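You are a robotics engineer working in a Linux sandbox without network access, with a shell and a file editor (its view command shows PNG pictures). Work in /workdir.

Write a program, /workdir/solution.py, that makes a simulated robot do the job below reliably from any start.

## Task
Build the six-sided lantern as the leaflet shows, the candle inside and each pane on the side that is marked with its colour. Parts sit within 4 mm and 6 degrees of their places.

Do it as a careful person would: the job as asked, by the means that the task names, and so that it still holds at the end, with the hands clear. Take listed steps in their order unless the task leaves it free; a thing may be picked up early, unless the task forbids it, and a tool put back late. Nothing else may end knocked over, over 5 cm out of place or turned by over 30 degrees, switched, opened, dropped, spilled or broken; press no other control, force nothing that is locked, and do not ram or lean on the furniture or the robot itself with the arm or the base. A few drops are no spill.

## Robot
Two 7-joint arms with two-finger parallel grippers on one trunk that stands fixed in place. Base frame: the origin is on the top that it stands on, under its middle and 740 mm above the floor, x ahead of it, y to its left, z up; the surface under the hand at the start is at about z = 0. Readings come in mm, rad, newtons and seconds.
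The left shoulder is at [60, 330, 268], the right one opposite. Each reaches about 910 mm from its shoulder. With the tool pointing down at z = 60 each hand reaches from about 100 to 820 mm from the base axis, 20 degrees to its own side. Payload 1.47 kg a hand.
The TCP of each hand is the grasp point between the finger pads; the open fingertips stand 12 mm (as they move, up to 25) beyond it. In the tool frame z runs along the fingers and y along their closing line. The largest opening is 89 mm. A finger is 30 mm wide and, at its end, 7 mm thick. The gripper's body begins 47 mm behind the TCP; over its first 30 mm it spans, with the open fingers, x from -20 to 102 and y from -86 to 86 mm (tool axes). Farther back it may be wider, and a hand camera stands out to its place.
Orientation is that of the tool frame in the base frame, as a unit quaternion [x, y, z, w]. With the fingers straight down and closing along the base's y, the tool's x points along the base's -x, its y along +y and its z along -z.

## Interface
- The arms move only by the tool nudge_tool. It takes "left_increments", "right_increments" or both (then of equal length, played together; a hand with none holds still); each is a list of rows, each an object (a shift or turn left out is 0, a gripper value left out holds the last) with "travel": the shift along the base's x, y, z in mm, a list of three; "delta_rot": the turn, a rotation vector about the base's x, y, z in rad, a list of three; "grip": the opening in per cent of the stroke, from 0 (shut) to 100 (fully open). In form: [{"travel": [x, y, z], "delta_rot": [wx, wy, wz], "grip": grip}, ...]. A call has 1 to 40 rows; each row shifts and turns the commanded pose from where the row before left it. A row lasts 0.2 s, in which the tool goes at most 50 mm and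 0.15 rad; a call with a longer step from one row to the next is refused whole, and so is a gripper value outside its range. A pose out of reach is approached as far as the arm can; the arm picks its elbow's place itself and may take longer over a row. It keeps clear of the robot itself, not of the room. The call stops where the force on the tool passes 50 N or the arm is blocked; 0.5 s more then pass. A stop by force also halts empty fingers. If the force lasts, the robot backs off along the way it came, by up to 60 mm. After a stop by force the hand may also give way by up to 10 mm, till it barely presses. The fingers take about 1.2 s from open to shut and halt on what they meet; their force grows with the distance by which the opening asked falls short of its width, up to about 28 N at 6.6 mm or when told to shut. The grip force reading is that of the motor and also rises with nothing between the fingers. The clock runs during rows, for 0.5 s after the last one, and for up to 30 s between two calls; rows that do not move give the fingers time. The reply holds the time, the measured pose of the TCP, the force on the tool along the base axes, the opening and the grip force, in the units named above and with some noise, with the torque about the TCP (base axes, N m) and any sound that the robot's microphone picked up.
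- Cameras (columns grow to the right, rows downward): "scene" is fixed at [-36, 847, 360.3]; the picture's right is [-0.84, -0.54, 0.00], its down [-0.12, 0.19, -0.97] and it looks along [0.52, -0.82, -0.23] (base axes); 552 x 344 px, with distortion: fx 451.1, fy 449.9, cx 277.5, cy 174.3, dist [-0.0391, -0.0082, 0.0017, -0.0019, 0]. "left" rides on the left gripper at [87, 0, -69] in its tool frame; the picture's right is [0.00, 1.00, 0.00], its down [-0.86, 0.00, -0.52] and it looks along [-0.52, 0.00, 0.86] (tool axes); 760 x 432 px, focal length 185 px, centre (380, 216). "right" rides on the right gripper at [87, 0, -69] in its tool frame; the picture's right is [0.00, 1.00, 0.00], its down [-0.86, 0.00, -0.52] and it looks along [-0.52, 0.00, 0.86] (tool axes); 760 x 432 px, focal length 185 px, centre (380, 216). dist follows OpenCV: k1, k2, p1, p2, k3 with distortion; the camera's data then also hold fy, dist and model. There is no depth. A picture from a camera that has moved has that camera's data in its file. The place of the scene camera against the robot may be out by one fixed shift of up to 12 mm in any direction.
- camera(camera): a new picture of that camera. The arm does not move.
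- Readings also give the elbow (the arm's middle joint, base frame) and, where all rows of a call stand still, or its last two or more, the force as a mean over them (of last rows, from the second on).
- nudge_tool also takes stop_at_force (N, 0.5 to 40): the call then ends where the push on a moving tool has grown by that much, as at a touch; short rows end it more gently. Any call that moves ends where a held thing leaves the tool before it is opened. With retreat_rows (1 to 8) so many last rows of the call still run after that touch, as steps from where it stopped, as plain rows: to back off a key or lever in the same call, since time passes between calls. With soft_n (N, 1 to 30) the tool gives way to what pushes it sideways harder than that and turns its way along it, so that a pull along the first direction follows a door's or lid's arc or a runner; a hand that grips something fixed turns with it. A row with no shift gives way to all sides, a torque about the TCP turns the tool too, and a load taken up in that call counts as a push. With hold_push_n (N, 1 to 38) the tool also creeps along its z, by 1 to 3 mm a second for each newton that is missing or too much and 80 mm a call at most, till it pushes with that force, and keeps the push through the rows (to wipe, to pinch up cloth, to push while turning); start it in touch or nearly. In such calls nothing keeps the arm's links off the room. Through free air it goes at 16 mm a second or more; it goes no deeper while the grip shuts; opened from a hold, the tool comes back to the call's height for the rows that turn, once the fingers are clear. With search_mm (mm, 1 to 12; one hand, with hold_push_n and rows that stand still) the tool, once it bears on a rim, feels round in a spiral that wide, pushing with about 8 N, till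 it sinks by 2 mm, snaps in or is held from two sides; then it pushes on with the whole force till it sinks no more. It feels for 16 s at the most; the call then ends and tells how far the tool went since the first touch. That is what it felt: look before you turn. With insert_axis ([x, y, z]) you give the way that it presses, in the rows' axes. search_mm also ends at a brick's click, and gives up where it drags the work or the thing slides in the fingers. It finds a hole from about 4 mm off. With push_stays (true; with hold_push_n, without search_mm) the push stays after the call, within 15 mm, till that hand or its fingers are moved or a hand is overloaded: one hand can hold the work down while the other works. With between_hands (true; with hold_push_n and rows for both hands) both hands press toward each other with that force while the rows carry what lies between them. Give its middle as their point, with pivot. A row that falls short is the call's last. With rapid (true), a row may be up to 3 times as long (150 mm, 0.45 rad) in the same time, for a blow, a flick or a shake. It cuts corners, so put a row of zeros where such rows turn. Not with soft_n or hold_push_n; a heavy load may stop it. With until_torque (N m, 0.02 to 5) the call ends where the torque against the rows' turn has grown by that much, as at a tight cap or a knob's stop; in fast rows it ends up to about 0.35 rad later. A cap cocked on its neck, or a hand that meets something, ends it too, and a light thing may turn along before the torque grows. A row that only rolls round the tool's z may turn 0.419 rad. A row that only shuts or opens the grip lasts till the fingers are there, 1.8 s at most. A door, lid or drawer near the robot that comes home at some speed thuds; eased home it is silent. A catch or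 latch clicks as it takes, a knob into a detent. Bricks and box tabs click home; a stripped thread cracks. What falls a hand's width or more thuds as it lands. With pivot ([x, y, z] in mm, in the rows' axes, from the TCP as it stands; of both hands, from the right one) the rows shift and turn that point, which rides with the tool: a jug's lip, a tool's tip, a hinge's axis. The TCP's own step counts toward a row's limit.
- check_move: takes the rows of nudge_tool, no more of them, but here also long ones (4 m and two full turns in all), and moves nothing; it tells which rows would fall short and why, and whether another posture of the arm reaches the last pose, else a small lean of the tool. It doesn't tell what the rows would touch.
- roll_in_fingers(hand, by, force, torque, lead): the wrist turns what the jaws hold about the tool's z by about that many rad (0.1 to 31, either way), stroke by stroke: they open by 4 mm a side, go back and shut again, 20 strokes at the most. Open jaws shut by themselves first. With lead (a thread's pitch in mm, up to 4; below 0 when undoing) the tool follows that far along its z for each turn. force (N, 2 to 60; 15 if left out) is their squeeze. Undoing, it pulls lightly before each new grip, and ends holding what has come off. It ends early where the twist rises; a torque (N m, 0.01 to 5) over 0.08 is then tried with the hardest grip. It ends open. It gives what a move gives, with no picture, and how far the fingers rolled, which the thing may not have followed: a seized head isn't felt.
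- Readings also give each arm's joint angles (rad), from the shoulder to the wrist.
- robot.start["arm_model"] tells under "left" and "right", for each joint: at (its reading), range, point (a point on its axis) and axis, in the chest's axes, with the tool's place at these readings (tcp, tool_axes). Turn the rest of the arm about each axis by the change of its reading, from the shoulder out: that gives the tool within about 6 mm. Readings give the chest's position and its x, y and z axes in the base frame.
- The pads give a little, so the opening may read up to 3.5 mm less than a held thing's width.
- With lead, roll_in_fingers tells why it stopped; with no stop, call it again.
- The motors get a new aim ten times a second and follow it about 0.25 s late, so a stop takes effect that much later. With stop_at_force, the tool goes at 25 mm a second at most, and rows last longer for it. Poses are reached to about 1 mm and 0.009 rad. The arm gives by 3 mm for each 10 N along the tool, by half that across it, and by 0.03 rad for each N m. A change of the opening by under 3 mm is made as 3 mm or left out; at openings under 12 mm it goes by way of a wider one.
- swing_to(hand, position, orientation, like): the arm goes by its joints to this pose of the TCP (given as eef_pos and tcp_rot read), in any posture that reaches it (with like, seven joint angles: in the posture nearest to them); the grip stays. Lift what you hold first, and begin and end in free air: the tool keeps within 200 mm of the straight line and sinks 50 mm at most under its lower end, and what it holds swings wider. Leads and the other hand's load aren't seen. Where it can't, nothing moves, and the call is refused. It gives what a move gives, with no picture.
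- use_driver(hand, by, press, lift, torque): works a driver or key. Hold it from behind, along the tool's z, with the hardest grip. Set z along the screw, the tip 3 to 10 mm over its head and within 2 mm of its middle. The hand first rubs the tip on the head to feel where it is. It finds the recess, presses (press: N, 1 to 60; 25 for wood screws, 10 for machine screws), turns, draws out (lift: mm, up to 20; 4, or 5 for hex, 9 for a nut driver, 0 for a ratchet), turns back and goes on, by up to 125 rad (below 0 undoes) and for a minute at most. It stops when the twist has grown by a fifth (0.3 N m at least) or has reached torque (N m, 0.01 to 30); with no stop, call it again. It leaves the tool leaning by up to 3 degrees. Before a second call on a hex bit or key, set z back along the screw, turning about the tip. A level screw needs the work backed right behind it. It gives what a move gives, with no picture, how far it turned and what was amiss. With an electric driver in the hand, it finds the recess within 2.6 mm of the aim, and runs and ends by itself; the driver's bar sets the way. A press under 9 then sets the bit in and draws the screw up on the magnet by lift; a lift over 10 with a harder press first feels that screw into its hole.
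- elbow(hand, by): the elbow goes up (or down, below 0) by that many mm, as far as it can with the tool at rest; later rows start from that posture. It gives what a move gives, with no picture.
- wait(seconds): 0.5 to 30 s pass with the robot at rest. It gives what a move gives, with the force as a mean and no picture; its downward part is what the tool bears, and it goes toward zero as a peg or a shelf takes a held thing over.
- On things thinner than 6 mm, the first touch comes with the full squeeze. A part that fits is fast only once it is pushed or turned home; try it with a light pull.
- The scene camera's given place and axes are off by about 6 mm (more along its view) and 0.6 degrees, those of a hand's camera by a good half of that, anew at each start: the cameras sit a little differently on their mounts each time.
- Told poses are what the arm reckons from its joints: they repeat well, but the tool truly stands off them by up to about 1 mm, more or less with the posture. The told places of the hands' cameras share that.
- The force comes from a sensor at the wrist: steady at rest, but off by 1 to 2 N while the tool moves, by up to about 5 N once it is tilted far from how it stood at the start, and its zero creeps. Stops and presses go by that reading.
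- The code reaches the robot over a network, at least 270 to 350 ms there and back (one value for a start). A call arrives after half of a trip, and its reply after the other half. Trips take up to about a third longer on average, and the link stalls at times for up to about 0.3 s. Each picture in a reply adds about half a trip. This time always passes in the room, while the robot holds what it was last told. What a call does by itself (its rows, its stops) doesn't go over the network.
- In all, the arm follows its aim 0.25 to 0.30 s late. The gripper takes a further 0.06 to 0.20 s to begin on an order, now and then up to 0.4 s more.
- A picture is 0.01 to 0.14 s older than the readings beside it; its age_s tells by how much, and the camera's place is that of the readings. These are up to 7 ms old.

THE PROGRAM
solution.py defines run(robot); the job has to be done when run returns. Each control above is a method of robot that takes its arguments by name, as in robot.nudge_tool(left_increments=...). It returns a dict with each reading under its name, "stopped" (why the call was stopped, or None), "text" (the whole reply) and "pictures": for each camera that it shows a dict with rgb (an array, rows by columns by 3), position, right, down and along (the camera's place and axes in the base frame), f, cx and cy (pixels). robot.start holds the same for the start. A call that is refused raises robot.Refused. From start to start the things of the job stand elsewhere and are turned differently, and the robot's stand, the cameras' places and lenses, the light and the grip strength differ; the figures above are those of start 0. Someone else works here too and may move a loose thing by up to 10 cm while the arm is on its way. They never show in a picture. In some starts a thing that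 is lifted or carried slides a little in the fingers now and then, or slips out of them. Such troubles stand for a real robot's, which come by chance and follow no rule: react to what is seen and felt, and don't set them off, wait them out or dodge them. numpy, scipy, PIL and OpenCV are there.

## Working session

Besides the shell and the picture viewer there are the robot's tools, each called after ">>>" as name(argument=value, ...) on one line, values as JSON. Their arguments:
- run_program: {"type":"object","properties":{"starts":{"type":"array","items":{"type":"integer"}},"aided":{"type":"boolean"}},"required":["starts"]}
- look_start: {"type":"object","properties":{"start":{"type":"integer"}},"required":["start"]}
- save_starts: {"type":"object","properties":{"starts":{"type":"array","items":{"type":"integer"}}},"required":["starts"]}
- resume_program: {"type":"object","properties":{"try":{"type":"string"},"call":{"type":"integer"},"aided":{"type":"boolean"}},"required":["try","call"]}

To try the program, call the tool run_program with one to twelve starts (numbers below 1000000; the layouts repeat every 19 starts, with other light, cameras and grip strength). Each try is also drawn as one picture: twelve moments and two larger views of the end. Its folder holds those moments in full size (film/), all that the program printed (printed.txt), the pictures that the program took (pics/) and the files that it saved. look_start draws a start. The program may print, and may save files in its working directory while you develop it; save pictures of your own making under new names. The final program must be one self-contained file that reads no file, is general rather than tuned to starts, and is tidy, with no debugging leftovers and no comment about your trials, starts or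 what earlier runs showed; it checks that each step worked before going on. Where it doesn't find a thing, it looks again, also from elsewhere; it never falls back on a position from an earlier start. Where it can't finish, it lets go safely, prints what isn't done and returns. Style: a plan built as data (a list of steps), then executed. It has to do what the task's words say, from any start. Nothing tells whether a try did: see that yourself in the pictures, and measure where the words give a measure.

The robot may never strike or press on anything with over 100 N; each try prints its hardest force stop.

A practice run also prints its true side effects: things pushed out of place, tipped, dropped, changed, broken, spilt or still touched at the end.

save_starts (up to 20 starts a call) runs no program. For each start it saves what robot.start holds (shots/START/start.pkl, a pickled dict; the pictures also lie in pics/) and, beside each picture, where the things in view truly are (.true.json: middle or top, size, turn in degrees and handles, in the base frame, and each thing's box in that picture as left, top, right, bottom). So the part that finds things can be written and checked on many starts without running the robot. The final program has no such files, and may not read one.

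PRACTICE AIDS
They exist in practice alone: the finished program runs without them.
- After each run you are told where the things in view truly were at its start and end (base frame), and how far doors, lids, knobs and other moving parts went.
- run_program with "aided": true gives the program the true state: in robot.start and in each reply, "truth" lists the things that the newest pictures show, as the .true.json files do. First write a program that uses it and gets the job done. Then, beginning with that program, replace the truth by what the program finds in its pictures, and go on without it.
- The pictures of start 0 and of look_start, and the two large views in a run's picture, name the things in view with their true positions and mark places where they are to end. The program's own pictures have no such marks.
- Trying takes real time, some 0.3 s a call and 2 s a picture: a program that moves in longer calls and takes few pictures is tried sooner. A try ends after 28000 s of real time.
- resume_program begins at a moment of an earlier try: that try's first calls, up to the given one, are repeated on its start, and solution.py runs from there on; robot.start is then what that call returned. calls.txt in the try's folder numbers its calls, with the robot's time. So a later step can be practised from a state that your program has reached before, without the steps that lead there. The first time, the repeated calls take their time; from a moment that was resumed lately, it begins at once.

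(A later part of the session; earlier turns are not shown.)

```bash
cd /workdir && sed -n 1,420p solution.py
```

```text
"""Builds the six-sided lantern: candle, six posts, six panes, roof.

Every part is found with the hand cameras by fitting its known shape to the pictures. Lengths are in mm, angles
in degrees, and a place is a 4 x 4 matrix in the base frame.
"""
from collections import namedtuple
from contextlib import suppress
from dataclasses import dataclass
from functools import cache, cached_property, partial
from itertools import chain, islice, permutations, product

import cv2
import numpy as np
from scipy.ndimage import gaussian_filter, gaussian_filter1d
from scipy.spatial import ConvexHull, cKDTree
from scipy.spatial.transform import Rotation


# ---------------------------------------------------------------- places

def place(x=0.0, y=0.0, z=0.0, yaw=0.0):
    return twist([x, y, z, 0, 0, yaw])


def twist(step):
    """The place given by a shift and a rotation vector."""
    return frame(Rotation.from_rotvec(np.array(step[3:], float), degrees=True).as_matrix(), step[:3])


def frame(axes, origin):
    out = np.eye(4)
    out[:3, :3], out[:3, 3] = axes, origin
    return out


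def untwist(at):
    return np.r_[at[:3, 3], Rotation.from_matrix(at[:3, :3]).as_rotvec(degrees=True)]


def inverse(at):
    return frame(at[:3, :3].T, -at[:3, :3].T @ at[:3, 3])


def apply(at, points):
    return np.asarray(points, float) @ at[:3, :3].T + at[:3, 3]


def yaw_of(at):
    return np.degrees(np.arctan2(at[1, 0], at[0, 0]))


def lean_of(at):
    return np.degrees(np.arccos(min(1.0, abs(at[2, 2]))))


def wrap(angle, period=360):
    return (angle + period / 2) % period - period / 2


def gap(a, b):
    """Level distance between two places."""
    return np.linalg.norm(a[:2, 3] - b[:2, 3])


def unit(vector):
    return vector / (np.linalg.norm(vector) + 1e-9)


def ring(radius, z, corners=24):
    turn = np.arange(corners) * 2 * np.pi / corners
    return np.column_stack([radius * np.cos(turn), radius * np.sin(turn), np.full(corners, float(z))])


def oblong(x0, x1, half_y, z):
    return np.array([[x0, -half_y, z], [x1, -half_y, z], [x1, half_y, z], [x0, half_y, z]], float)


def block(x, y, z):
    return np.array([[a, b, c] for a in x for b in y for c in z], float)


# ---------------------------------------------------------------- the kit

class Shape:
    """A rigid thing in its own frame: sharp edges, round rods, clear slabs, convex solids and patches of colour."""

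    def __init__(self):
        self.edges = np.zeros((0, 2, 3))
        self.rods, self.slabs, self.solids, self.patches = [], [], [], []

    def line(self, a, b, spacing=4.0):
        a, b = np.array(a, float), np.array(b, float)
        length = np.linalg.norm(b - a)
        count = max(1, round(length / spacing))
        points = a + (b - a) * ((np.arange(count) + 1) / (count + 1))[:, None]
        self.edges = np.vstack([self.edges, np.stack([points, np.tile((b - a) / length, (count, 1))], 1)])
        return self

    def loop(self, corners, spacing=4.0):
        for a, b in zip(corners, np.roll(corners, -1, 0)):
            self.line(a, b, spacing)
        return self

    def rod(self, radius, low, high):
        self.rods.append((np.eye(4), radius, low, high))
        return self

    def slab(self, middle, half):
        self.slabs.append((middle, np.array(half)))
        return self.solid(apply(middle, block(*[(-h, h) for h in half])))

    def solid(self, *corners):
        corners = np.vstack(corners)
        self.solids.append((corners, np.unique(ConvexHull(corners).equations.round(5), axis=0)))
        return self

    def patch(self, colour, points, weight=1.0):
        self.patches.append((colour, np.array(points, float), weight))
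        return self

    def add(self, other, at):
        moved = np.stack([apply(at, other.edges[:, 0]), other.edges[:, 1] @ at[:3, :3].T], 1)
        self.edges = np.vstack([self.edges, moved])
        self.rods += [(at @ rod[0], *rod[1:]) for rod in other.rods]
        self.slabs += [(at @ middle, half) for middle, half in other.slabs]
        self.solids += [(apply(at, corners), faces @ inverse(at)) for corners, faces in other.solids]
        self.patches += [(colour, apply(at, points), weight) for colour, points, weight in other.patches]
        return self

    @property
    def corners(self):
        return np.vstack([np.zeros((0, 3))] + [corners for corners, _ in self.solids])

    def clearance(self, points):
        """About how far each point is from the solids; below 0 inside them."""
        return np.min([(points @ faces[:, :3].T + faces[:, 3]).max(-1) for _, faces in self.solids], 0)

    @cached_property
    def filling(self):
        """Points all through the solids."""
        low, high = self.corners.min(0), self.corners.max(0)
        points = block(*(np.linspace(a, b, 3 + int((b - a) / 8)) for a, b in zip(low, high)))
        return points[self.clearance(points) < 0.5]

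    def outline(self, eye):
        """Points and directions of all the edges, with the outlines of rods and slabs as seen from the eye."""
        found = [self.edges]
        for at, radius, low, high in self.rods:
            x, y, _ = apply(inverse(at), eye)
            if np.hypot(x, y) > 1.5 * radius:
                for side in (-1, 1):
                    turn = np.arctan2(y, x) + side * np.arccos(radius / np.hypot(x, y))
                    spot = radius * np.cos(turn), radius * np.sin(turn)
                    found.append(Shape().line(*apply(at, [(*spot, low), (*spot, high)])).edges)
        for at, half in self.slabs:
            for corner, axis in product(block(*[(-h, h) for h in half]), range(3)):
                facing = np.delete(np.sign(corner) * apply(inverse(at), eye) > half, axis)
                if corner[axis] < 0 and facing.sum() == 1:
                    found.append(Shape().line(*apply(at, [corner, corner + 2 * half * np.eye(3)[axis]])).edges)
        found = np.vstack(found)
        return found[:, 0], found[:, 1]


DECK = 22.0                 # top of the plinth and of the post holder
POST_CIRCLE = 60.2
POST_LENGTH, TENON = 124.0, 14.0
PANE_WIDTH, PANE_HEIGHT = 51.0, 108.0
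SLOT_FLOOR = 8.0            # where posts and panes stand in their holders
CANDLE_HEIGHT, RECESS_FLOOR = 48.5, 8.0
ROOF_SKIRT = 10.0
POST_TOP = DECK + POST_LENGTH - TENON

MARK = block([61.8], [-12, -4, 4, 12], [DECK])
PANE_FACE = block([-18, -6, 6, 18], [0], [55, 70, 85, 100])
POST_MIDDLE = ring(1.5, POST_LENGTH, 9)
NOTCHES = [apply(place(yaw=yaw), block([5, 5.8, 6.5], [-1, 0, 1], [POST_LENGTH])) for yaw in (120, -120, 60, -60)]
SOCKETS = [place(yaw=60 * k) @ place(POST_CIRCLE, 0, DECK - TENON) for k in range(6)]
SIDES = [place(yaw=60 * k + 30) @ place(POST_CIRCLE * np.cos(np.pi / 6), 0, DECK, 90) for k in range(6)]
POST_SLOTS = [place(x, y, SLOT_FLOOR) for y in (30, -30) for x in (55, 0, -55)]
PANE_SLOTS = [place(x, y, SLOT_FLOOR) for x in (-42, 42) for y in (-55, 0, 55)]


def plinth_shape():
    shape = Shape().loop(ring(80.35, DECK, 6)).loop(ring(19.75, DECK, 36))
    shape.solid(ring(80.35, DECK, 6), ring(82, 0, 6))
    for k in range(6):
        corner, side = place(yaw=60 * k), place(yaw=60 * k + 30)
        shape.loop(apply(corner, oblong(53.4, 67.0, 5.3, DECK)), 3)
        shape.loop(apply(side, oblong(56.7, 66.85, 17.15, DECK)), 3)
        shape.patch("mark", apply(side, MARK))
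        shape.patch("warm", apply(corner, [(30, 0, DECK), (45, 0, DECK), (40, 23, DECK), (72, 0, DECK)]))
        shape.patch("table", apply(side, block([82], [-30, -10, 10, 30], [0])))
    return shape


def plain_post_shape():
    shape = Shape().rod(8.9, TENON, POST_LENGTH - 2)
    shape.solid(ring(9, TENON, 12), ring(9, POST_LENGTH - 2, 12), ring(7, POST_LENGTH, 12))
    return shape.patch("brass", block([0], [0], [45, 70, 95, 120]), 0.5)


def standing_post_shape():
    return plain_post_shape().loop(ring(9, POST_LENGTH - 1.8))


def round_post_shape():
    """A post of which it is not known how it is turned about its axis."""
    shape = plain_post_shape().rod(4.5, 0, TENON).solid(ring(4.5, 0, 12), ring(4.5, TENON, 12))
    return shape.loop(ring(4.5, 0, 12)).loop(ring(8.9, TENON, 16)).loop(ring(9, POST_LENGTH - 1.8, 16))


def post_shape():
    """A post from close by, with its tenon and its two grooves."""
    shape = plain_post_shape().loop(oblong(-5.3, 5.3, 4.0, 0), 1.5).solid(block([-5.3, 5.3], [-4, 4], [0, TENON]))
    for radius, z in ((8.9, TENON), (9, POST_LENGTH - 2), (7, POST_LENGTH)):
        rim = ring(radius, z)
        for k in sorted(set(range(24)) - {7, 8, 15, 16}):
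            shape.line(rim[k], rim[(k + 1) % 24])
    for groove in (place(yaw=120), place(yaw=-120)):
        shape.line(*apply(groove, block([4.15], [-2.25, 2.25], [POST_LENGTH])), 1.5)
        for y in (-2.25, 2.25):
            shape.line(*apply(groove, block([8.7], [y], [TENON, POST_LENGTH - 2])))
            shape.line(*apply(groove, block([4.15, 6.6], [y], [POST_LENGTH])), 1.2)
    return shape


def loose_pane_shape():
    """A pane with play in its slot: it hides what is behind it, but its edges tell nothing."""
    half = PANE_WIDTH / 2
    shape = Shape().solid(block([-half, half], [-2, 2], [0, 16]), block([-half, half], [-5, 5], [PANE_HEIGHT]))
    return shape.patch("glass", block([-18, 18], [0], [55, 95]))


def holder_shape(half_x, half_y, top, slots, slot_x, slot_y):
    shape = Shape().loop(oblong(-half_x, half_x, half_y, top), 3).loop(oblong(-half_x, half_x, half_y, 0), 5)
    for slot in slots:
        shape.loop(apply(slot, oblong(-slot_x, slot_x, slot_y, top - SLOT_FLOOR)), 3)
    shape.solid(block([-half_x, half_x], [-half_y, half_y], [0, top]))
    for colour, grow, z in (("wood", -7, top), ("table", 9, 0)):
        rim = Shape().loop(oblong(-half_x - grow, half_x + grow, half_y + grow, z), 20)
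        shape.patch(colour, rim.edges[:, 0])
    return shape


def candle_shape():
    shape = Shape().rod(19, 2, CANDLE_HEIGHT).loop(ring(19, CANDLE_HEIGHT, 36)).loop(ring(18.7, 0.5, 36))
    shape.solid(ring(18.7, 0), ring(19, CANDLE_HEIGHT)).solid(ring(4, CANDLE_HEIGHT, 6), ring(4, 68, 6))
    return shape.patch("cream", ring(13, CANDLE_HEIGHT, 12)).patch("table", ring(30, CANDLE_HEIGHT, 12))


def roof_shape():
    shape = Shape().loop(ring(76, 14, 6), 3).rod(8, 70, 88)
    shape.solid(ring(76, 0, 6), ring(76, 14, 6), ring(42, 32, 6))
    shape.solid(ring(34, 32, 12), ring(34, 45, 12), ring(24, 60, 12), ring(8, 68, 12))
    shape.solid(ring(8, 68, 12), ring(10, 92, 12), ring(3, 102, 12))
    for k in range(6):
        shape.patch("brass", apply(place(yaw=60 * k), [(66, 0, 18), (50, 29, 18), (45, 0, 30), (15, 0, 64)]))
        shape.patch("table", apply(place(yaw=60 * k + 30), block([76], [-28, 0, 28], [0])))
    return shape


POST, CANDLE, ROOF = post_shape(), candle_shape(), roof_shape()
PANE = Shape().slab(place(z=PANE_HEIGHT / 2), [PANE_WIDTH / 2, 2, PANE_HEIGHT / 2])
POST_HOLDER = holder_shape(80, 50, DECK, POST_SLOTS, 6.8, 5.3)
PANE_HOLDER = holder_shape(80, 75, 24, PANE_SLOTS, 27, 3.2)


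def finger_length(opening):
    """How far the fingertips stand beyond the TCP."""
    return np.sqrt(55 ** 2 - (opening / 2 - 8) ** 2) - 29.5


def gripper_shape(opening):
    """The hand in its tool frame."""
    shape = Shape().solid(block([-38, 38], [-52, 52], [-150, -47]))
    inner, tip = opening / 2 + 1.5, finger_length(opening)
    for side in (-1, 1):
        shape.solid(block([-16, 16], [side * inner, side * (inner + 8)], [tip]),
                    block([-17, 17], [side * inner, side * (inner + 17)], [tip - 42]))
        shape.solid(block([-18, 18], [side * (inner + 3), side * (inner + 20)], [tip - 40]),
                    block([-18, 18], [side * 10, side * (inner / 2 + 62)], [-60]))
    return shape


# ---------------------------------------------------------------- seeing

CAMERA_IN_TOOL = frame(Rotation.from_euler("y", -31.1, degrees=True).as_matrix() @ place(yaw=90)[:3, :3], [87, 0, -69])

# A shape's place, the share of its edge points in sight that lie on edges in the pictures, and how many are in sight.
Fit = namedtuple("Fit", "at share count")


class View:
    """A picture of a hand camera. The mount is that camera's offset from its told place."""

    def __init__(self, picture, mount, opening):
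        self.rgb = np.asarray(picture["rgb"], np.uint8)
        self.focal = picture["f"]
        self.centre = np.array([picture["cx"], picture["cy"]]) - 0.5
        axes = Rotation.from_matrix(np.column_stack([picture[k] for k in ("right", "down", "along")])).as_matrix()
        self.told = frame(axes, picture["position"])
        self.tool = self.told @ inverse(CAMERA_IN_TOOL)
        self.mount = mount
        self.gripper = Shape().add(gripper_shape(opening), self.tool)

    @property
    def camera(self):
        return self.told @ self.mount

    @cached_property
    def tones(self):
        return Tones(self)

    def pixels(self, points):
        seen = apply(inverse(self.camera), points)
        return self.focal * seen[..., :2] / np.maximum(seen[..., 2:], 1.0) + self.centre

    def sample(self, pixels, image=None):
        columns, rows = np.moveaxis(np.float32(pixels), -1, 0)
        return np.float32(cv2.remap(self.rgb if image is None else image, columns, rows, cv2.INTER_LINEAR))

    def inside(self, pixels, border=4):
        return ((pixels > border) & (pixels < np.array(self.rgb.shape[1::-1]) - 1 - border)).all(-1)

    def hidden(self, points, shape, margin):
        """Which points lie behind the shape's solids, grown by the margin."""
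        eye = self.camera[:3, 3]
        out = np.zeros(len(points), bool)
        for _, faces in shape.solids:
            start = points @ faces[:, :3].T + faces[:, 3] - margin
            end = faces[:, :3] @ eye + faces[:, 3] - margin
            crossing = start / np.where(start == end, 1e-9, start - end)
            enter = np.where((start > 0) & (end <= 0), crossing, 0).max(1)
            leave = np.where((start <= 0) & (end > 0), crossing, 1).min(1)
            out |= (enter < leave) & ~((start > 0) & (end > 0)).any(1)
        return out

    def shows(self, points, own, others):
        free = self.inside(self.pixels(points)) & ~self.hidden(points, self.gripper, 1.0)
        return free & ~self.hidden(points, own, -0.4) & ~self.hidden(points, others, 1.5)


class Probe:
    """The contrast across each visible edge point of a shape in one view, and how those points move with it."""
    STEP = 0.25

    def __init__(self, view, shape, at, others, reach):
        points, directions = shape.outline(apply(inverse(at), view.camera[:3, 3]))
        shown = view.shows(apply(at, points), Shape().add(shape, at), others)
        points, directions = points[shown], directions[shown]
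        to_camera = inverse(view.camera) @ at
        seen, along = apply(to_camera, points), directions @ to_camera[:3, :3].T
        plane = np.cross(seen, along)
        plane /= np.linalg.norm(plane[:, :2], axis=1, keepdims=True) + 1e-9
        slope = plane * view.focal / seen[:, 2:]
        own = slope @ to_camera[:3, :3]
        self.by_place = np.hstack([own, np.radians(np.cross(points, own))])
        self.by_mount = -np.hstack([slope, np.radians(np.cross(seen, slope))])
        self.offsets = np.arange(-reach - 1.5, reach + 1.6, self.STEP)
        self.contrast = np.zeros((len(points), len(self.offsets)))
        if len(points):
            rays = view.pixels(apply(at, points))[:, None] + self.offsets[:, None] * plane[:, None, :2]
            change = gaussian_filter1d(view.sample(rays), 0.5 / self.STEP, axis=1, order=1) / self.STEP
            self.contrast = np.linalg.norm(change, axis=2)

    def support(self, steps):
        """How well the edges would lie on contrast after each of these small steps of the shape."""
        peaks = self.contrast - gaussian_filter1d(self.contrast, 2.0 / self.STEP, axis=1, mode="nearest")
        peaks = np.maximum(peaks, 0)
        peaks = gaussian_filter1d(peaks / (peaks + 4), 0.6 / self.STEP, axis=1)
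        index = np.rint((steps @ self.by_place.T - self.offsets[0]) / self.STEP).astype(int)
        return peaks[np.arange(len(peaks)), np.clip(index, 0, len(self.offsets) - 1)].sum(1)

    def nearest(self, reach):
        """The offset in pixels of the picture's edge from each point, and whether there is such an edge."""
        before, here, after = self.contrast[:, :-2], self.contrast[:, 1:-1], self.contrast[:, 2:]
        offsets = self.offsets[1:-1]
        merit = np.sqrt(here) * np.exp(-0.5 * (offsets / reach) ** 2) * ((here > before) & (here >= after) & (here > 5))
        pick = np.arange(len(merit)), merit.argmax(1)
        bend = np.minimum(before[pick] - 2 * here[pick] + after[pick], -1e-6)
        offset = offsets[pick[1]] + self.STEP * np.clip((before[pick] - after[pick]) / (2 * bend), -1, 1)
        return offset, merit[pick] > 0


ON_TABLE = np.array([20, 20, 0, 0, 0, 20.0])


def snap(views, shape, starts, others, span, toll=0.0, start_toll=0.0):
    """The place with the best edge support on grids round the starts, that far along and about each own axis."""
    shares = np.stack(np.meshgrid(*(np.linspace(-1, 1, 13) if s else [0.0] for s in span)), -1).reshape(-1, 6)
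    support = np.array([sum(Probe(view, shape, at, others, 16).support(shares * span) for view in views)
                        - start_toll * k for k, at in enumerate(starts)]) - toll * np.sqrt(abs(shares)).sum(1)
    start, step = np.unravel_index(support.argmax(), support.shape)
    return starts[start] @ twist(shares[step] * span)


def fit(views, shape, at, others, freedom=ON_TABLE, mount_freedom=np.zeros(6), reaches=(2.5, 1.5, 1.0, 1.0)):
    """Moves the shape, and the camera's mount if that is given freedom, till its edges lie on those in the views."""
    freedom = np.r_[freedom, mount_freedom]
    free = freedom > 0
    prior, total = np.diag(1 / freedom[free] ** 2), np.zeros(free.sum())
    for reach in reaches:
        probes = [Probe(view, shape, at, others, 2 * reach) for view in views]
        offset, found = np.hstack([probe.nearest(reach) for probe in probes])
        slopes = np.vstack([np.hstack([probe.by_place, probe.by_mount]) for probe in probes])[:, free]
        step = np.zeros(12)
        for _ in range(6):
            miss = offset - slopes @ step[free]
            weight = found / (1 + (miss / (0.4 * reach)) ** 2)
            information = (slopes.T * weight) @ slopes + prior
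            step[free] = np.linalg.solve(information, (slopes.T * weight) @ offset - prior @ total)
        total += step[free]
        at = at @ twist(step[:6])
        for view in views:
            view.mount = view.mount @ twist(step[6:])
    return Fit(at, (found * (abs(miss) < 0.8)).sum() / max(1, len(miss)), len(miss))


def fit_in_turn(views, shape, at, others, freedom):
    """Fits a shape to the first view, and checks that in the others, which may show it a few mm away."""
```

```bash
cd /workdir && cp solution.py sol_v34.py && rm -rf src_v34 && cp -r src src_v34 && sed -n 420,900p solution.py
```

```text
    """Fits a shape to the first view, and checks that in the others, which may show it a few mm away."""
    fits = [fit(views[:1], shape, at, others, 20 * freedom, reaches=(4, 2.5, 1.5, 1, 1))]
    for view in views[1:]:
        fits.append(fit([view], shape, snap([view], shape, [fits[0].at], others, 5 * freedom), others, 4 * freedom))
    count = sum(found.count for found in fits)
    return Fit(fits[0].at, sum(found.share * found.count for found in fits) / max(1, count), count)


def fit_mount(sightings, shape):
    """Finds a camera's mount from its views of a shape on the table, each with the place where it seemed to be."""
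    views = [view for view, _ in sightings]
    effects = np.vstack([np.hstack([np.eye(3, 2), -view.camera[:3, :3]]) for view in views])
    x, y, *shift = np.linalg.lstsq(effects, np.hstack([at[:3, 3] for _, at in sightings]), rcond=None)[0]
    for view in views:
        view.mount = view.mount @ place(*shift)
    at = place(x, y, 0, yaw_of(sightings[-1][1]))
    return fit(views, shape, at, Shape(), ON_TABLE, np.array([3, 3, 3, 0.6, 0.6, 0.6]), (4, 2.5, 1.5, 1, 1))


# ---------------------------------------------------------------- colours

# Ranges of log(red / green), log(green / blue) and log(green), each taken against the table's, and perhaps of
# log(green) against its surroundings.
TONES = {
    "table": [(-0.08, 0.07), (-0.1, 0.12), (-9, 0.16)],
    "cream": [(-0.15, 0.08), (-0.08, 0.25), (0.16, 9)],
    "pale": [(-0.15, 0.12), (-0.08, 0.33), (-9, 9), (0.12, 9)],
    "wood": [(0.08, 0.38), (0.02, 0.33), (-9, -0.2)],
    "warm": [(0.09, 0.36), (0.3, 0.72), (-9, 9)],
    "brass": [(0.08, 0.6), (0.55, 9), (-9, 9)],
    "green": [(-9, -0.06), (0.1, 9), (-9, 9)],
    "blue": [(-9, 0.1), (-9, -0.14), (-9, 9)],
    "orange": [(0.34, 9), (0.05, 9), (-9, 9)],
    "peach": [(0.12, 0.5), (0.2, 0.8), (-0.03, 9)],
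}
COLOURS = ("blue", "green", "orange")
MARK_TONES = ("blue", "green", "peach")
BLENDS = {"glass": COLOURS, "mark": MARK_TONES}
WORK_AREA = np.array([(40.0, -520.0), (640.0, 660.0)])


class Tones:
    """The colours in a view, freed of the camera's cast."""

    def __init__(self, view):
        self.view, self.maps = view, {}
        table = block(range(100, 520, 20), range(-300, 460, 20), [0])
        table = table[view.shows(table, Shape(), Shape())]
        white = np.median(view.sample(view.pixels(table)[None])[0], 0) if len(table) else view.rgb.mean((0, 1))
        smooth = cv2.GaussianBlur(np.float32(view.rgb), (0, 0), 0.6)
        red, green, blue = np.moveaxis(np.log((smooth + 4) / (white + 4)), 2, 0)
        around = np.log((cv2.medianBlur(view.rgb[..., 1].copy(), 91) + 4.0) / (white[1] + 4))
        self.ratios = np.float16(np.dstack([red - green, green - blue, green, green - around]))
        rows, columns = np.mgrid[2:view.rgb.shape[0]:4, 2:view.rgb.shape[1]:4]
        rays = np.dstack([(np.dstack([columns, rows]) - view.centre) / view.focal, np.ones(rows.shape)])
        covered = view.hidden(apply(view.camera, 400 * rays.reshape(-1, 3)), view.gripper, 2.0)
        self.clear = cv2.resize(np.uint8(~covered).reshape(rows.shape), view.rgb.shape[1::-1])

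    def likeness(self, colour):
        """From 0 to 1 for each pixel."""
        if colour in BLENDS:
            return np.max([self.likeness(one) for one in BLENDS[colour]], 0)
        low, high = np.float32(TONES[colour]).T
        ratios = self.ratios[..., :len(low)]
        return np.clip(np.minimum(ratios - low, high - ratios).min(2) / 0.08 + 0.5, 0, 1)

    def votes(self, colour, points):
        """1 where a point shows that colour, -1 where it shows another, 0 where it is out of sight."""
        if colour not in self.maps:
            self.maps[colour] = np.int16(100 * (2 * self.likeness(colour) - 1) * self.clear)
        return self.view.sample(self.view.pixels(points), self.maps[colour]) / 100


def likely_places(views, shape, area, yaws, count=6, cell=4.0, rim=32):
    """The places in the area where the views best show the shape's colours."""
    x, y = np.meshgrid(*(np.arange(low - rim * cell, high + rim * cell, cell) for low, high in area.T), indexing="ij")
    spots = [(colour, point, weight) for colour, points, weight in shape.patches for point in points]
    maps = {(colour, z): sum(view.tones.votes(colour, np.dstack([x, y, np.full(x.shape, z)])) for view in views)
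            for colour, z in {(colour, point[2]) for colour, point, _ in spots}}
    rows, columns = np.array(x.shape) - 2 * rim
    score = np.zeros((len(yaws), rows, columns), np.float32)
    for layer, yaw in zip(score, yaws):
        cells = rim + np.rint(apply(place(yaw=yaw), [point for _, point, _ in spots]) / cell).astype(int)
        for (colour, point, weight), (i, j, _) in zip(spots, cells):
            layer += weight * maps[colour, point[2]][i:i + rows, j:j + columns]
    found = []
    for _ in range(count):
        k, i, j = np.unravel_index(score.argmax(), score.shape)
        found.append(place(x[i + rim, j + rim], y[i + rim, j + rim], 0, yaws[k]))
        score[abs(yaws - yaws[k]) <= 15, max(0, i - 4):i + 5, max(0, j - 4):j + 5] = -np.inf
    return found


def colour_match(views, shape, at, others):
    """The share of the shape's patches in sight that show their colour."""
    total = seen = 0.0
    for view in views:
        for colour, points, weight in shape.patches:
            points = apply(at, points)
            points = points[view.shows(points, Shape(), others)]
            if len(points):
                total += weight * view.tones.votes(colour, points[None]).sum()
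                seen += weight * len(points)
    return 0.5 + 0.5 * total / seen if seen else 0.0


def best_views(views, shape, at, others, count=4):
    """The views that show most of the shape, and show it largest."""
    def extent(view):
        points = apply(at, shape.outline(apply(inverse(at), view.camera[:3, 3]))[0][::3])
        points = points[view.shows(points, Shape().add(shape, at), others)]
        return (1 / np.linalg.norm(points - view.camera[:3, 3], axis=1)).sum()
    return sorted(views, key=extent, reverse=True)[:count]


def colour_votes(views, colours, points, others):
    """For each colour, the share of the points in sight that show it."""
    votes = [[view.tones.votes(colour, points[None])[0][view.shows(points, Shape(), others)] for view in views]
             for colour in colours]
    return np.array([(np.hstack(some) + 1).sum() / max(2, 2 * len(np.hstack(some))) for some in votes])


def two_of_each(votes):
    """Gives six things two of each colour by their votes; None if another way to do so is nearly as good."""
    def total(order):
        return sum(vote[k] for vote, k in zip(votes, order))

    orders = sorted(set(permutations([0, 0, 1, 1, 2, 2])), key=total, reverse=True)
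    if total(orders[0]) - total(orders[1]) < 0.3:
        return None
    return [COLOURS[k] for k in orders[0]]


# ---------------------------------------------------------------- a part that may lie anyhow

def unexplained(view, part, known):
    """Votes for each pixel: for the part's colour in patches of its size, unless a known part accounts for it."""
    likeness = cv2.morphologyEx(view.tones.likeness(part.tone), cv2.MORPH_CLOSE, np.ones((7, 7)))
    breadth = int(2 * np.ptp(part.kind.shape.corners[:, 0]))
    votes = 2 * likeness - 0.7 - 1.3 * cv2.blur(likeness, (breadth, breadth)) ** 2
    for other in known:
        cover = np.zeros(votes.shape, np.uint8)
        for corners, _ in other.kind.standing.solids:
            cv2.fillConvexPoly(cover, cv2.convexHull(np.int32(view.pixels(apply(other.at, corners)).round())), 1)
        cover = cv2.dilate(cover, np.ones((3, 3))) > 0
        votes[cover] = np.maximum(votes[cover], 0) * (other.tone != part.tone)
    return votes * view.tones.clear


def blobs(views, maps, near, cell=8.0):
    """Yields the spots over the table that get most votes, by turns near a place and anywhere; more with more views."""
    steps = [np.arange(low, high, cell) for low, high in WORK_AREA.T] + [np.arange(cell / 2, 120, cell)]
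    grid = np.stack(np.meshgrid(*steps, indexing="ij"), -1)
    rows = grid.reshape(len(grid), -1, 3)
    total = sum(view.sample(view.pixels(rows), votes) for view, votes in zip(views, maps)).reshape(grid.shape[:3])
    total = gaussian_filter(np.maximum(total, 0) ** 2, 1.5)
    close_by = np.linalg.norm(grid[..., :2] - near[:2, 3], axis=3) < 170
    for k in range(len(views) + 3):
        spot = grid[np.unravel_index((total * (close_by | k % 2)).argmax(), total.shape)]
        total[np.linalg.norm((grid - spot) * [1, 1, 0.7], axis=3) < 40] = -1
        yield spot


def fill_blob(views, maps, shape, spot, aloft):
    """The place near a spot, up to that far over the table, in which the shape covers most votes, and those votes."""
    random = np.random.default_rng(0)
    points = random.uniform(shape.corners.min(0), shape.corners.max(0), (1000, 3))
    points = points[shape.clearance(points) < 0][:80]
    middle = points.mean(0)
    turns, spots = Rotation.from_quat(random.normal(size=(3000, 4))), random.normal(spot, 10, (3000, 3))
    for size in np.geomspace(1, 0.05, 12):
        cloud = (points - middle) @ turns.inv().as_matrix()
        spots[:, 2] = np.clip(spots[:, 2], -cloud[..., 2].min(1), aloft - cloud[..., 2].min(1))
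        merit = np.zeros(len(spots))
        for view, votes in zip(views, maps):
            pixels = view.pixels(spots[:, None] + cloud)
            spread = pixels - pixels.mean(1, keepdims=True)
            area = np.sqrt(abs(np.linalg.det(spread.transpose(0, 2, 1) @ spread)))
            merit += area * view.sample(pixels, votes).mean(1)
        best = np.argsort(-merit)[:12].repeat(40)
        at = frame(turns[best[0]].as_matrix(), spots[best[0]]) @ place(*-middle)
        turns = turns[best] * Rotation.from_rotvec(random.normal(0, 0.3 * size, (len(best), 3)))
        spots = random.normal(spots[best], 10 * size)
    return at, merit.max()


def end_for_end(at, length):
    return at @ twist([0, 0, length, 180, 0, 0])


def right_way_round(views, shape, at):
    """Shifts a round part along its axis, or turns it end for end, till its outline is what stands out in the views."""
    radius, length = shape.corners.max(0)[[0, 2]]
    along = np.arange(-25.0, length + 26)
    across = np.array([-radius - 4, *radius * np.linspace(-0.76, 0.76, 7), radius + 4])
    stands_out = 0
    for view in views:
        side = unit(np.cross(at[:3, 2], at[:3, 3] - view.camera[:3, 3]))
        points = at[:3, 3] + along[:, None, None] * at[:3, 2] + across[:, None] * side
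        tones = np.log(view.sample(view.pixels(points)) + 8)
        change = tones[:, 1:-1, None] - tones[:, None, [0, -1]]
        change = np.linalg.norm(change - 0.7 * change.mean(3, keepdims=True), axis=3).min(2)
        stands_out = stands_out + np.tanh(change / 0.2) - 0.5
    strip = block(across[1:-1], [0], along).reshape(-1, len(along), 3).swapaxes(0, 1)
    choices = [end @ place(z=by) for end in (np.eye(4), end_for_end(np.eye(4), length)) for by in range(-22, 23)]
    return at @ max(choices, key=lambda choice: stands_out[shape.clearance(apply(inverse(choice), strip)) < 0].sum())


def notch_contrast(view, at):
    """How much a post's top differs from its middle at the two notches that its grooves leave, and opposite them."""
    tones = np.log(view.sample(view.pixels(apply(at, [POST_MIDDLE] + NOTCHES))) + 8)
    return np.linalg.norm(tones[1:] - tones[0].mean(0), axis=2).mean(1) @ [1, 1, -1, -1]


def fit_loose(views, kind, at, others, reaches=(4, 2.5, 1.5, 1, 1)):
    """Fits a part that is free to lie any way, from about this place."""
    freedom = np.array([3, 3, 3, 3, 3, 3 * (not kind.rolls)])
    at = snap(views, kind.rough, [at], others, [0, 0, 6, 0, 0, 30 * (kind.name == "roof")], toll=2)
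    found = fit(views, kind.rough, at, others, freedom, reaches=reaches)
    if kind.rolls and lean_of(found.at) > 45:
        turned = fit(views, kind.rough, right_way_round(views, kind.rough, found.at), others, freedom)
        return turned if turned.share > found.share - 0.15 else found
    if found.at[2, 2] < -0.5 and kind.name != "roof":
        return fit(views, kind.rough, end_for_end(found.at, kind.rough.corners[:, 2].max()), others, freedom)
    return found


def worth_of(found, views, part, others):
    """How well a fit agrees with the views in edges and colour without lying inside other parts; 1.5 at best."""
    points = apply(found.at, part.kind.rough.filling)
    inside = (others.clearance(points) < -1.5) & (points[:, 2] > DECK + 3)
    colour = colour_votes(views, [part.tone], points, others)[0]
    return found.share * found.count / (found.count + 25) + 0.5 * colour - 2 * max(0, inside.mean() - 0.05)


def best_nearby(found, views, part, others, trials=24):
    """Fits a loose part again from places round the best one so far, since one fit may stick at wrong edges."""
    random, middle = np.random.default_rng(0), place(*part.kind.rough.filling.mean(0))
    for _ in range(trials):
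        at = found.at @ middle @ twist(random.normal(0, [5, 5, 5, 7, 7, 7])) @ inverse(middle)
        found = max(found, fit_loose(views, part.kind, at, others), key=lambda one: worth_of(one, views, part, others))
    return found


def levelled(views, shape, at, others):
    """Makes a part's edges level that are nearly so, if it then rests on the table or a deck and the views allow it."""
    def refit(at):
        return fit(views, shape, at, others, np.array([3, 3, 3, 0, 0, 0]), reaches=(1.5, 1, 1))

    found, middle = refit(at), place(*apply(at, shape.filling.mean(0)))
    for axis in (2, 0, 1):
        edge = found.at[:3, axis]
        tip = np.degrees(np.arcsin(edge[2].clip(-1, 1))) * unit(np.cross([0, 0, 1], edge))
        if abs(edge[2]) < 0.15:
            level = refit(middle @ twist([0, 0, 0, *tip]) @ inverse(middle) @ found.at)
            miss = min(np.array([0, DECK + 1]) - apply(level.at, shape.corners)[:, 2].min(), key=abs)
            if abs(miss) < 5 and level.share > found.share - 0.04:
                found = level._replace(at=raised(level.at, miss))
    return found.at


def notch_match(view, at, yaws, shifts):
    """For each yaw, how well a post's top shows notches at its grooves and nowhere else, after the best shift."""
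    points = np.vstack([POST_MIDDLE, ring(5, POST_LENGTH, len(yaws)), ring(6, POST_LENGTH, len(yaws))])
    tones = np.log(view.sample(view.pixels(apply(at, block(shifts, shifts, [0])[:, None] + points))) + 8)
    middle, rim = np.split(tones, [len(POST_MIDDLE)], axis=1)
    differs = np.tanh(2 * np.linalg.norm(rim - middle.mean(1, keepdims=True), axis=2))
    off = abs(abs(wrap(np.tile(yaws, 2)[:, None] - yaws)) - 120)
    return (differs @ ((off < 14) / (off < 14).sum(0) - 2.5 * (off > 28) / (off > 28).sum(0))).max(0)


def turned_by_grooves(views, at, others):
    """Turns a post that is more or less upright about its axis, till its grooves are where the views show them.

    Each view is matched by itself, since they may disagree by a few mm on where the post is.
    """
    yaws, shifts, merit = np.arange(0, 360, 6), np.arange(-2.5, 2.6, 0.5), 0
    steps = np.pad(block(shifts, shifts, [-1.5, 0, 1.5]), ((0, 0), (0, 3)))
    for view in views:
        probes = (Probe(view, POST, at @ place(yaw=yaw), others, 16) for yaw in yaws)
        merit += np.array([probe.support(steps).max() - 0.3 * len(probe.contrast) for probe in probes])
        from_above = unit(apply(inverse(at), view.camera[:3, 3]) - [0, 0, POST_LENGTH])[2] > 0.4
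        if from_above and view.shows(apply(at, POST_MIDDLE), Shape(), others).all():
            merit += 40 * notch_match(view, at, yaws, shifts)
    return fit(views, POST, at @ place(yaw=yaws[merit.argmax()]), others, np.array([1, 1, 1, 1, 1, 5])).at


# ---------------------------------------------------------------- a part in the fingers

def along_part(held):
    """The tool frame, swivelled so that its z runs down a part that is held by its top."""
    return twist([0, 0, 0, 0, np.degrees(np.arctan2(-held[0, 2], -held[2, 2])), 0])


def fit_in_hand(view, part, held, others):
    """The part's place in the tool frame if it has slid straight down or twisted, or None if it is not seen there."""
    grip, local = view.tool @ along_part(held), inverse(along_part(held)) @ held
    shape, up = Shape().add(part.kind.shape, local), -grip[:3, 2]
    if part.colour:
        slides = np.arange(-34, 6, 0.5)
        strip = apply(view.tool @ held, block(np.arange(-24.5, 25), [0], [PANE_HEIGHT]))
        strip = strip[np.argsort(np.linalg.norm(strip - view.camera[:3, 3], axis=1))]
        line = np.vstack([strip, strip + strip[-1] - strip[0]]) + slides[:, None, None] * up
        likeness = view.tones.likeness(part.colour)
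        votes = np.max([view.sample(view.pixels(line + y * view.tool[:3, 1]), likeness) for y in (-1, 0, 1)], 0)
        merit = votes[:, :len(strip)].mean(1) - votes[:, len(strip):].mean(1)
        if merit.max() < 0.3:
            return None
        at = grip @ place(z=-slides[merit.argmax()])
        found = fit([view], shape, at, others, np.array([0, 1, 0, 0.3, 0, 0]), reaches=(1.5, 1, 1))
    else:
        twists = part.kind.name == "roof" or wrap(15 * round(heading_of(inverse(held)) / 15)) in GROOVE_IN_SIGHT
        starts = [grip @ place(z=slide) for slide in range(0, 33, 4)]
        at = snap([view], shape, starts, others, [0, 1.5, 2, 0, 0, 0], start_toll=0.4)
        at = snap([view], shape, [at], others, [0, 1.5, 1.5, 0, 3 * (part.kind.name != "candle"), 12 * twists], toll=3)
        found = fit([view], shape, at, others, np.array([0.5, 1, 3, 0.3, 0.3, 3 * twists]), reaches=(1.5, 1, 1))
    return inverse(view.tool) @ found.at @ local if found.share > 0.45 else None


def fit_from_two_sides(views, part, held):
    """The part's place in the tool frame of the first view, after any slide or swivel between the pads, or None."""
    tool, fingers, down = views[0].tool, views[0].gripper, -held[:3, 2]
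    shape, starts = Shape().add(part.kind.rough, held), [tool]
    ranges = [(0, 12), (0, 36), (-16, 36), (16, 36)]        # the shift aside, and the longest slide
    for swivels, (aside, longest) in product(np.array_split(np.arange(-45, 46, 3), 5), ranges):
        slides = [by * down + np.cross([0, aside, 0], down) for by in range(-6, longest + 1, 6)]
        trials = [tool @ twist([*slide, 0, swivel, 0]) for slide in slides for swivel in swivels]
        starts.append(snap(views, shape, trials, fingers, [8, 0, 4, 0, 0, 0]))
    fits = [fit_loose(views, part.kind, at @ held, fingers, reaches=(2.5, 1.5, 1, 1)) for at in starts]
    found = max(fits, key=lambda found: worth_of(found, views, part, fingers))
    return inverse(tool) @ found.at if found.share > 0.55 else None


# ---------------------------------------------------------------- moving

TOOL_DOWN = np.diag([-1.0, 1.0, -1.0, 1.0])
STROKE = 89.0
TRAVEL_HEIGHT = 280.0
MEETING = np.array([420.0, 0.0, 250.0])         # where the hands show and pass things to each other
LEAFLET_FOOT = 480.0        # the leaflet stands at least this far ahead, and leans back from there
TRUNK_ROOM = 150.0          # the least distance of an elbow from the trunk's axis
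ELBOW_ROOM = 130.0          # what stands beside the robot is unknown, so the elbows stay this close or as they began
EXTRA_ROOMS = {0: 0, 60: 200, 300: 1500}        # how much farther out they may go if need be, and the cost of that


class Trouble(Exception):
    """A step did not go as planned."""


class NoWay(Trouble):
    """As things stand, a move cannot even be begun."""


def tool_at(spot, heading, z=None):
    """The tool pointing down at this spot, its camera looking along the heading."""
    return place(spot[0], spot[1], spot[2] if z is None else z, heading) @ TOOL_DOWN


def nodded(angle):
    """Turns the tool about the line along which its fingers close, lifting its camera."""
    return twist([0, 0, 0, 0, angle, 0])


def heading_of(tool):
    _, _, z, w = Rotation.from_matrix((tool @ TOOL_DOWN)[:3, :3]).as_quat()
    return np.degrees(2 * np.arctan2(z, w))


def raised(at, by):
    return place(z=by) @ at


def at_height(at, z):
    return raised(at, z - at[2, 3])


def blend(a, b, share):
    turn = Rotation.from_matrix(b[:3, :3] @ a[:3, :3].T).as_rotvec()
    return frame(Rotation.from_rotvec(turn * share).as_matrix() @ a[:3, :3], a[:3, 3] + (b[:3, 3] - a[:3, 3]) * share)


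def straight(a, b, step=40.0, turn=7.0):
    change = untwist(inverse(a) @ b)
    count = int(max(1, np.ceil(np.linalg.norm(change[:3]) / step), np.ceil(np.linalg.norm(change[3:]) / turn)))
    return [blend(a, b, (k + 1) / count) for k in range(count)]


def through(corners, **pace):
    return [at for a, b in zip(corners, corners[1:]) for at in straight(a, b, **pace)]


def drawn_back(at):
    return place(min(0.0, LEAFLET_FOOT - at[0, 3])) @ at


def way_out(at, height):
    """The corners of a path from a place up to that height, and back till the hand's load is clear of the leaflet."""
    over = at_height(at, max(at[2, 3], height))
    return [at, over, drawn_back(over)]


def rows_along(start, path):
    return [{"travel": (b[:3, 3] - a[:3, 3]).tolist(),
             "delta_rot": Rotation.from_matrix(b[:3, :3] @ a[:3, :3].T).as_rotvec().tolist()}
            for a, b in zip([start] + path, path)]


class Arm:
    """The links of one arm. Like the robot, it follows a path with the least turning of its joints."""

    def __init__(self, model, chest):
        self.zero, self.limits = np.array(model["at"]), np.array(model["range"])
        self.points = np.add(model["point"], chest)
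        self.axes = model["axis"] / np.linalg.norm(model["axis"], axis=1, keepdims=True)
        tool_axes = Rotation.from_matrix(np.transpose(model["tool_axes"])).as_matrix()
        self.tool = frame(tool_axes, np.add(model["tcp"], chest))

    def links(self, joints):
        """The tool's place, and a point on each joint's axis with that axis."""
        moved, points, axes = np.eye(4), [], []
        for point, axis, change in zip(self.points, self.axes, joints - self.zero):
            points.append(apply(moved, point))
            axes.append(moved[:3, :3] @ axis)
            turn = cv2.Rodrigues(axis * change)[0]
            moved = moved @ frame(turn, point - turn @ point)
        return moved @ self.tool, np.array(points), np.array(axes)

    def solve(self, joints, goal):
        """The posture near this one that reaches the goal, or None."""
        for _ in range(30):
            tool, points, axes = self.links(joints)
            miss = np.r_[(goal[:3, 3] - tool[:3, 3]) / 1000, cv2.Rodrigues(goal[:3, :3] @ tool[:3, :3].T)[0].ravel()]
            if np.linalg.norm(miss) < 0.001:
                free = (joints > self.limits[:, 0] + 0.05) & (joints < self.limits[:, 1] - 0.05)
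                easy = abs(joints[1]) < 1.2 and joints[3] > 0.7 and joints[5] > 0.4     # elbow up, elbow and wrist bent
                return joints if free.all() and easy and np.hypot(*points[3, :2]) > TRUNK_ROOM else None
            step = np.linalg.pinv(np.vstack([np.cross(axes, tool[:3, 3] - points).T / 1000, axes.T])) @ miss
            joints = joints + step / max(1, abs(step).max() / 0.2)
        return None

    def sticks_out(self, joints):
        """How far the elbow's housing stands out sideways past the shoulder."""
        _, points, axes = self.links(joints)
        outward, hub = np.sign(points[0, 1]), points[3] - 115 * axes[3]
        rim = outward * hub[1] + 45 * np.hypot(axes[3, 0], axes[3, 2])
        return max(rim, outward * points[2, 1] + 60) - abs(points[0, 1])

    def follows(self, joints, path, room):
        """Whether the arm gets along the path from this posture with that much room for its elbow."""
        for goal in path:
            joints = self.solve(joints, goal)
            if joints is None or self.sticks_out(joints) > room:
                return False
        return True


class Hand:
    """One arm with its gripper and camera. Its places are those that its camera reckons with."""

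    def __init__(self, robot, name, readings):
        self.robot, self.name, self.readings = robot, name, readings
        self.side = 1 if name == "left" else -1
        self.arm = Arm(robot.start["arm_model"][name], robot.start["chest position"])
        self.shoulder = self.arm.points[0, :2]
        self.mount = np.eye(4)
        self.offset = np.zeros(3)
        self.part = self.grasp = None                       # the part in the fingers, and how it was picked up
        self.known = self.seemed = self.held = None         # its place in the tool frame: see hold and has_slid
        self.elbow_room = max(ELBOW_ROOM, self.arm.sticks_out(np.array(self.read("joint angles"))))

    def read(self, what):
        return self.readings[f"{self.name}_{what}"]

    @property
    def at(self):
        return frame(Rotation.from_quat(self.read("tcp_rot")).as_matrix(), self.offset + self.read("eef_pos"))

    def aside(self, by=330):
        return tool_at([430, self.side * by, 330], 180)

    def level(self, back):
```

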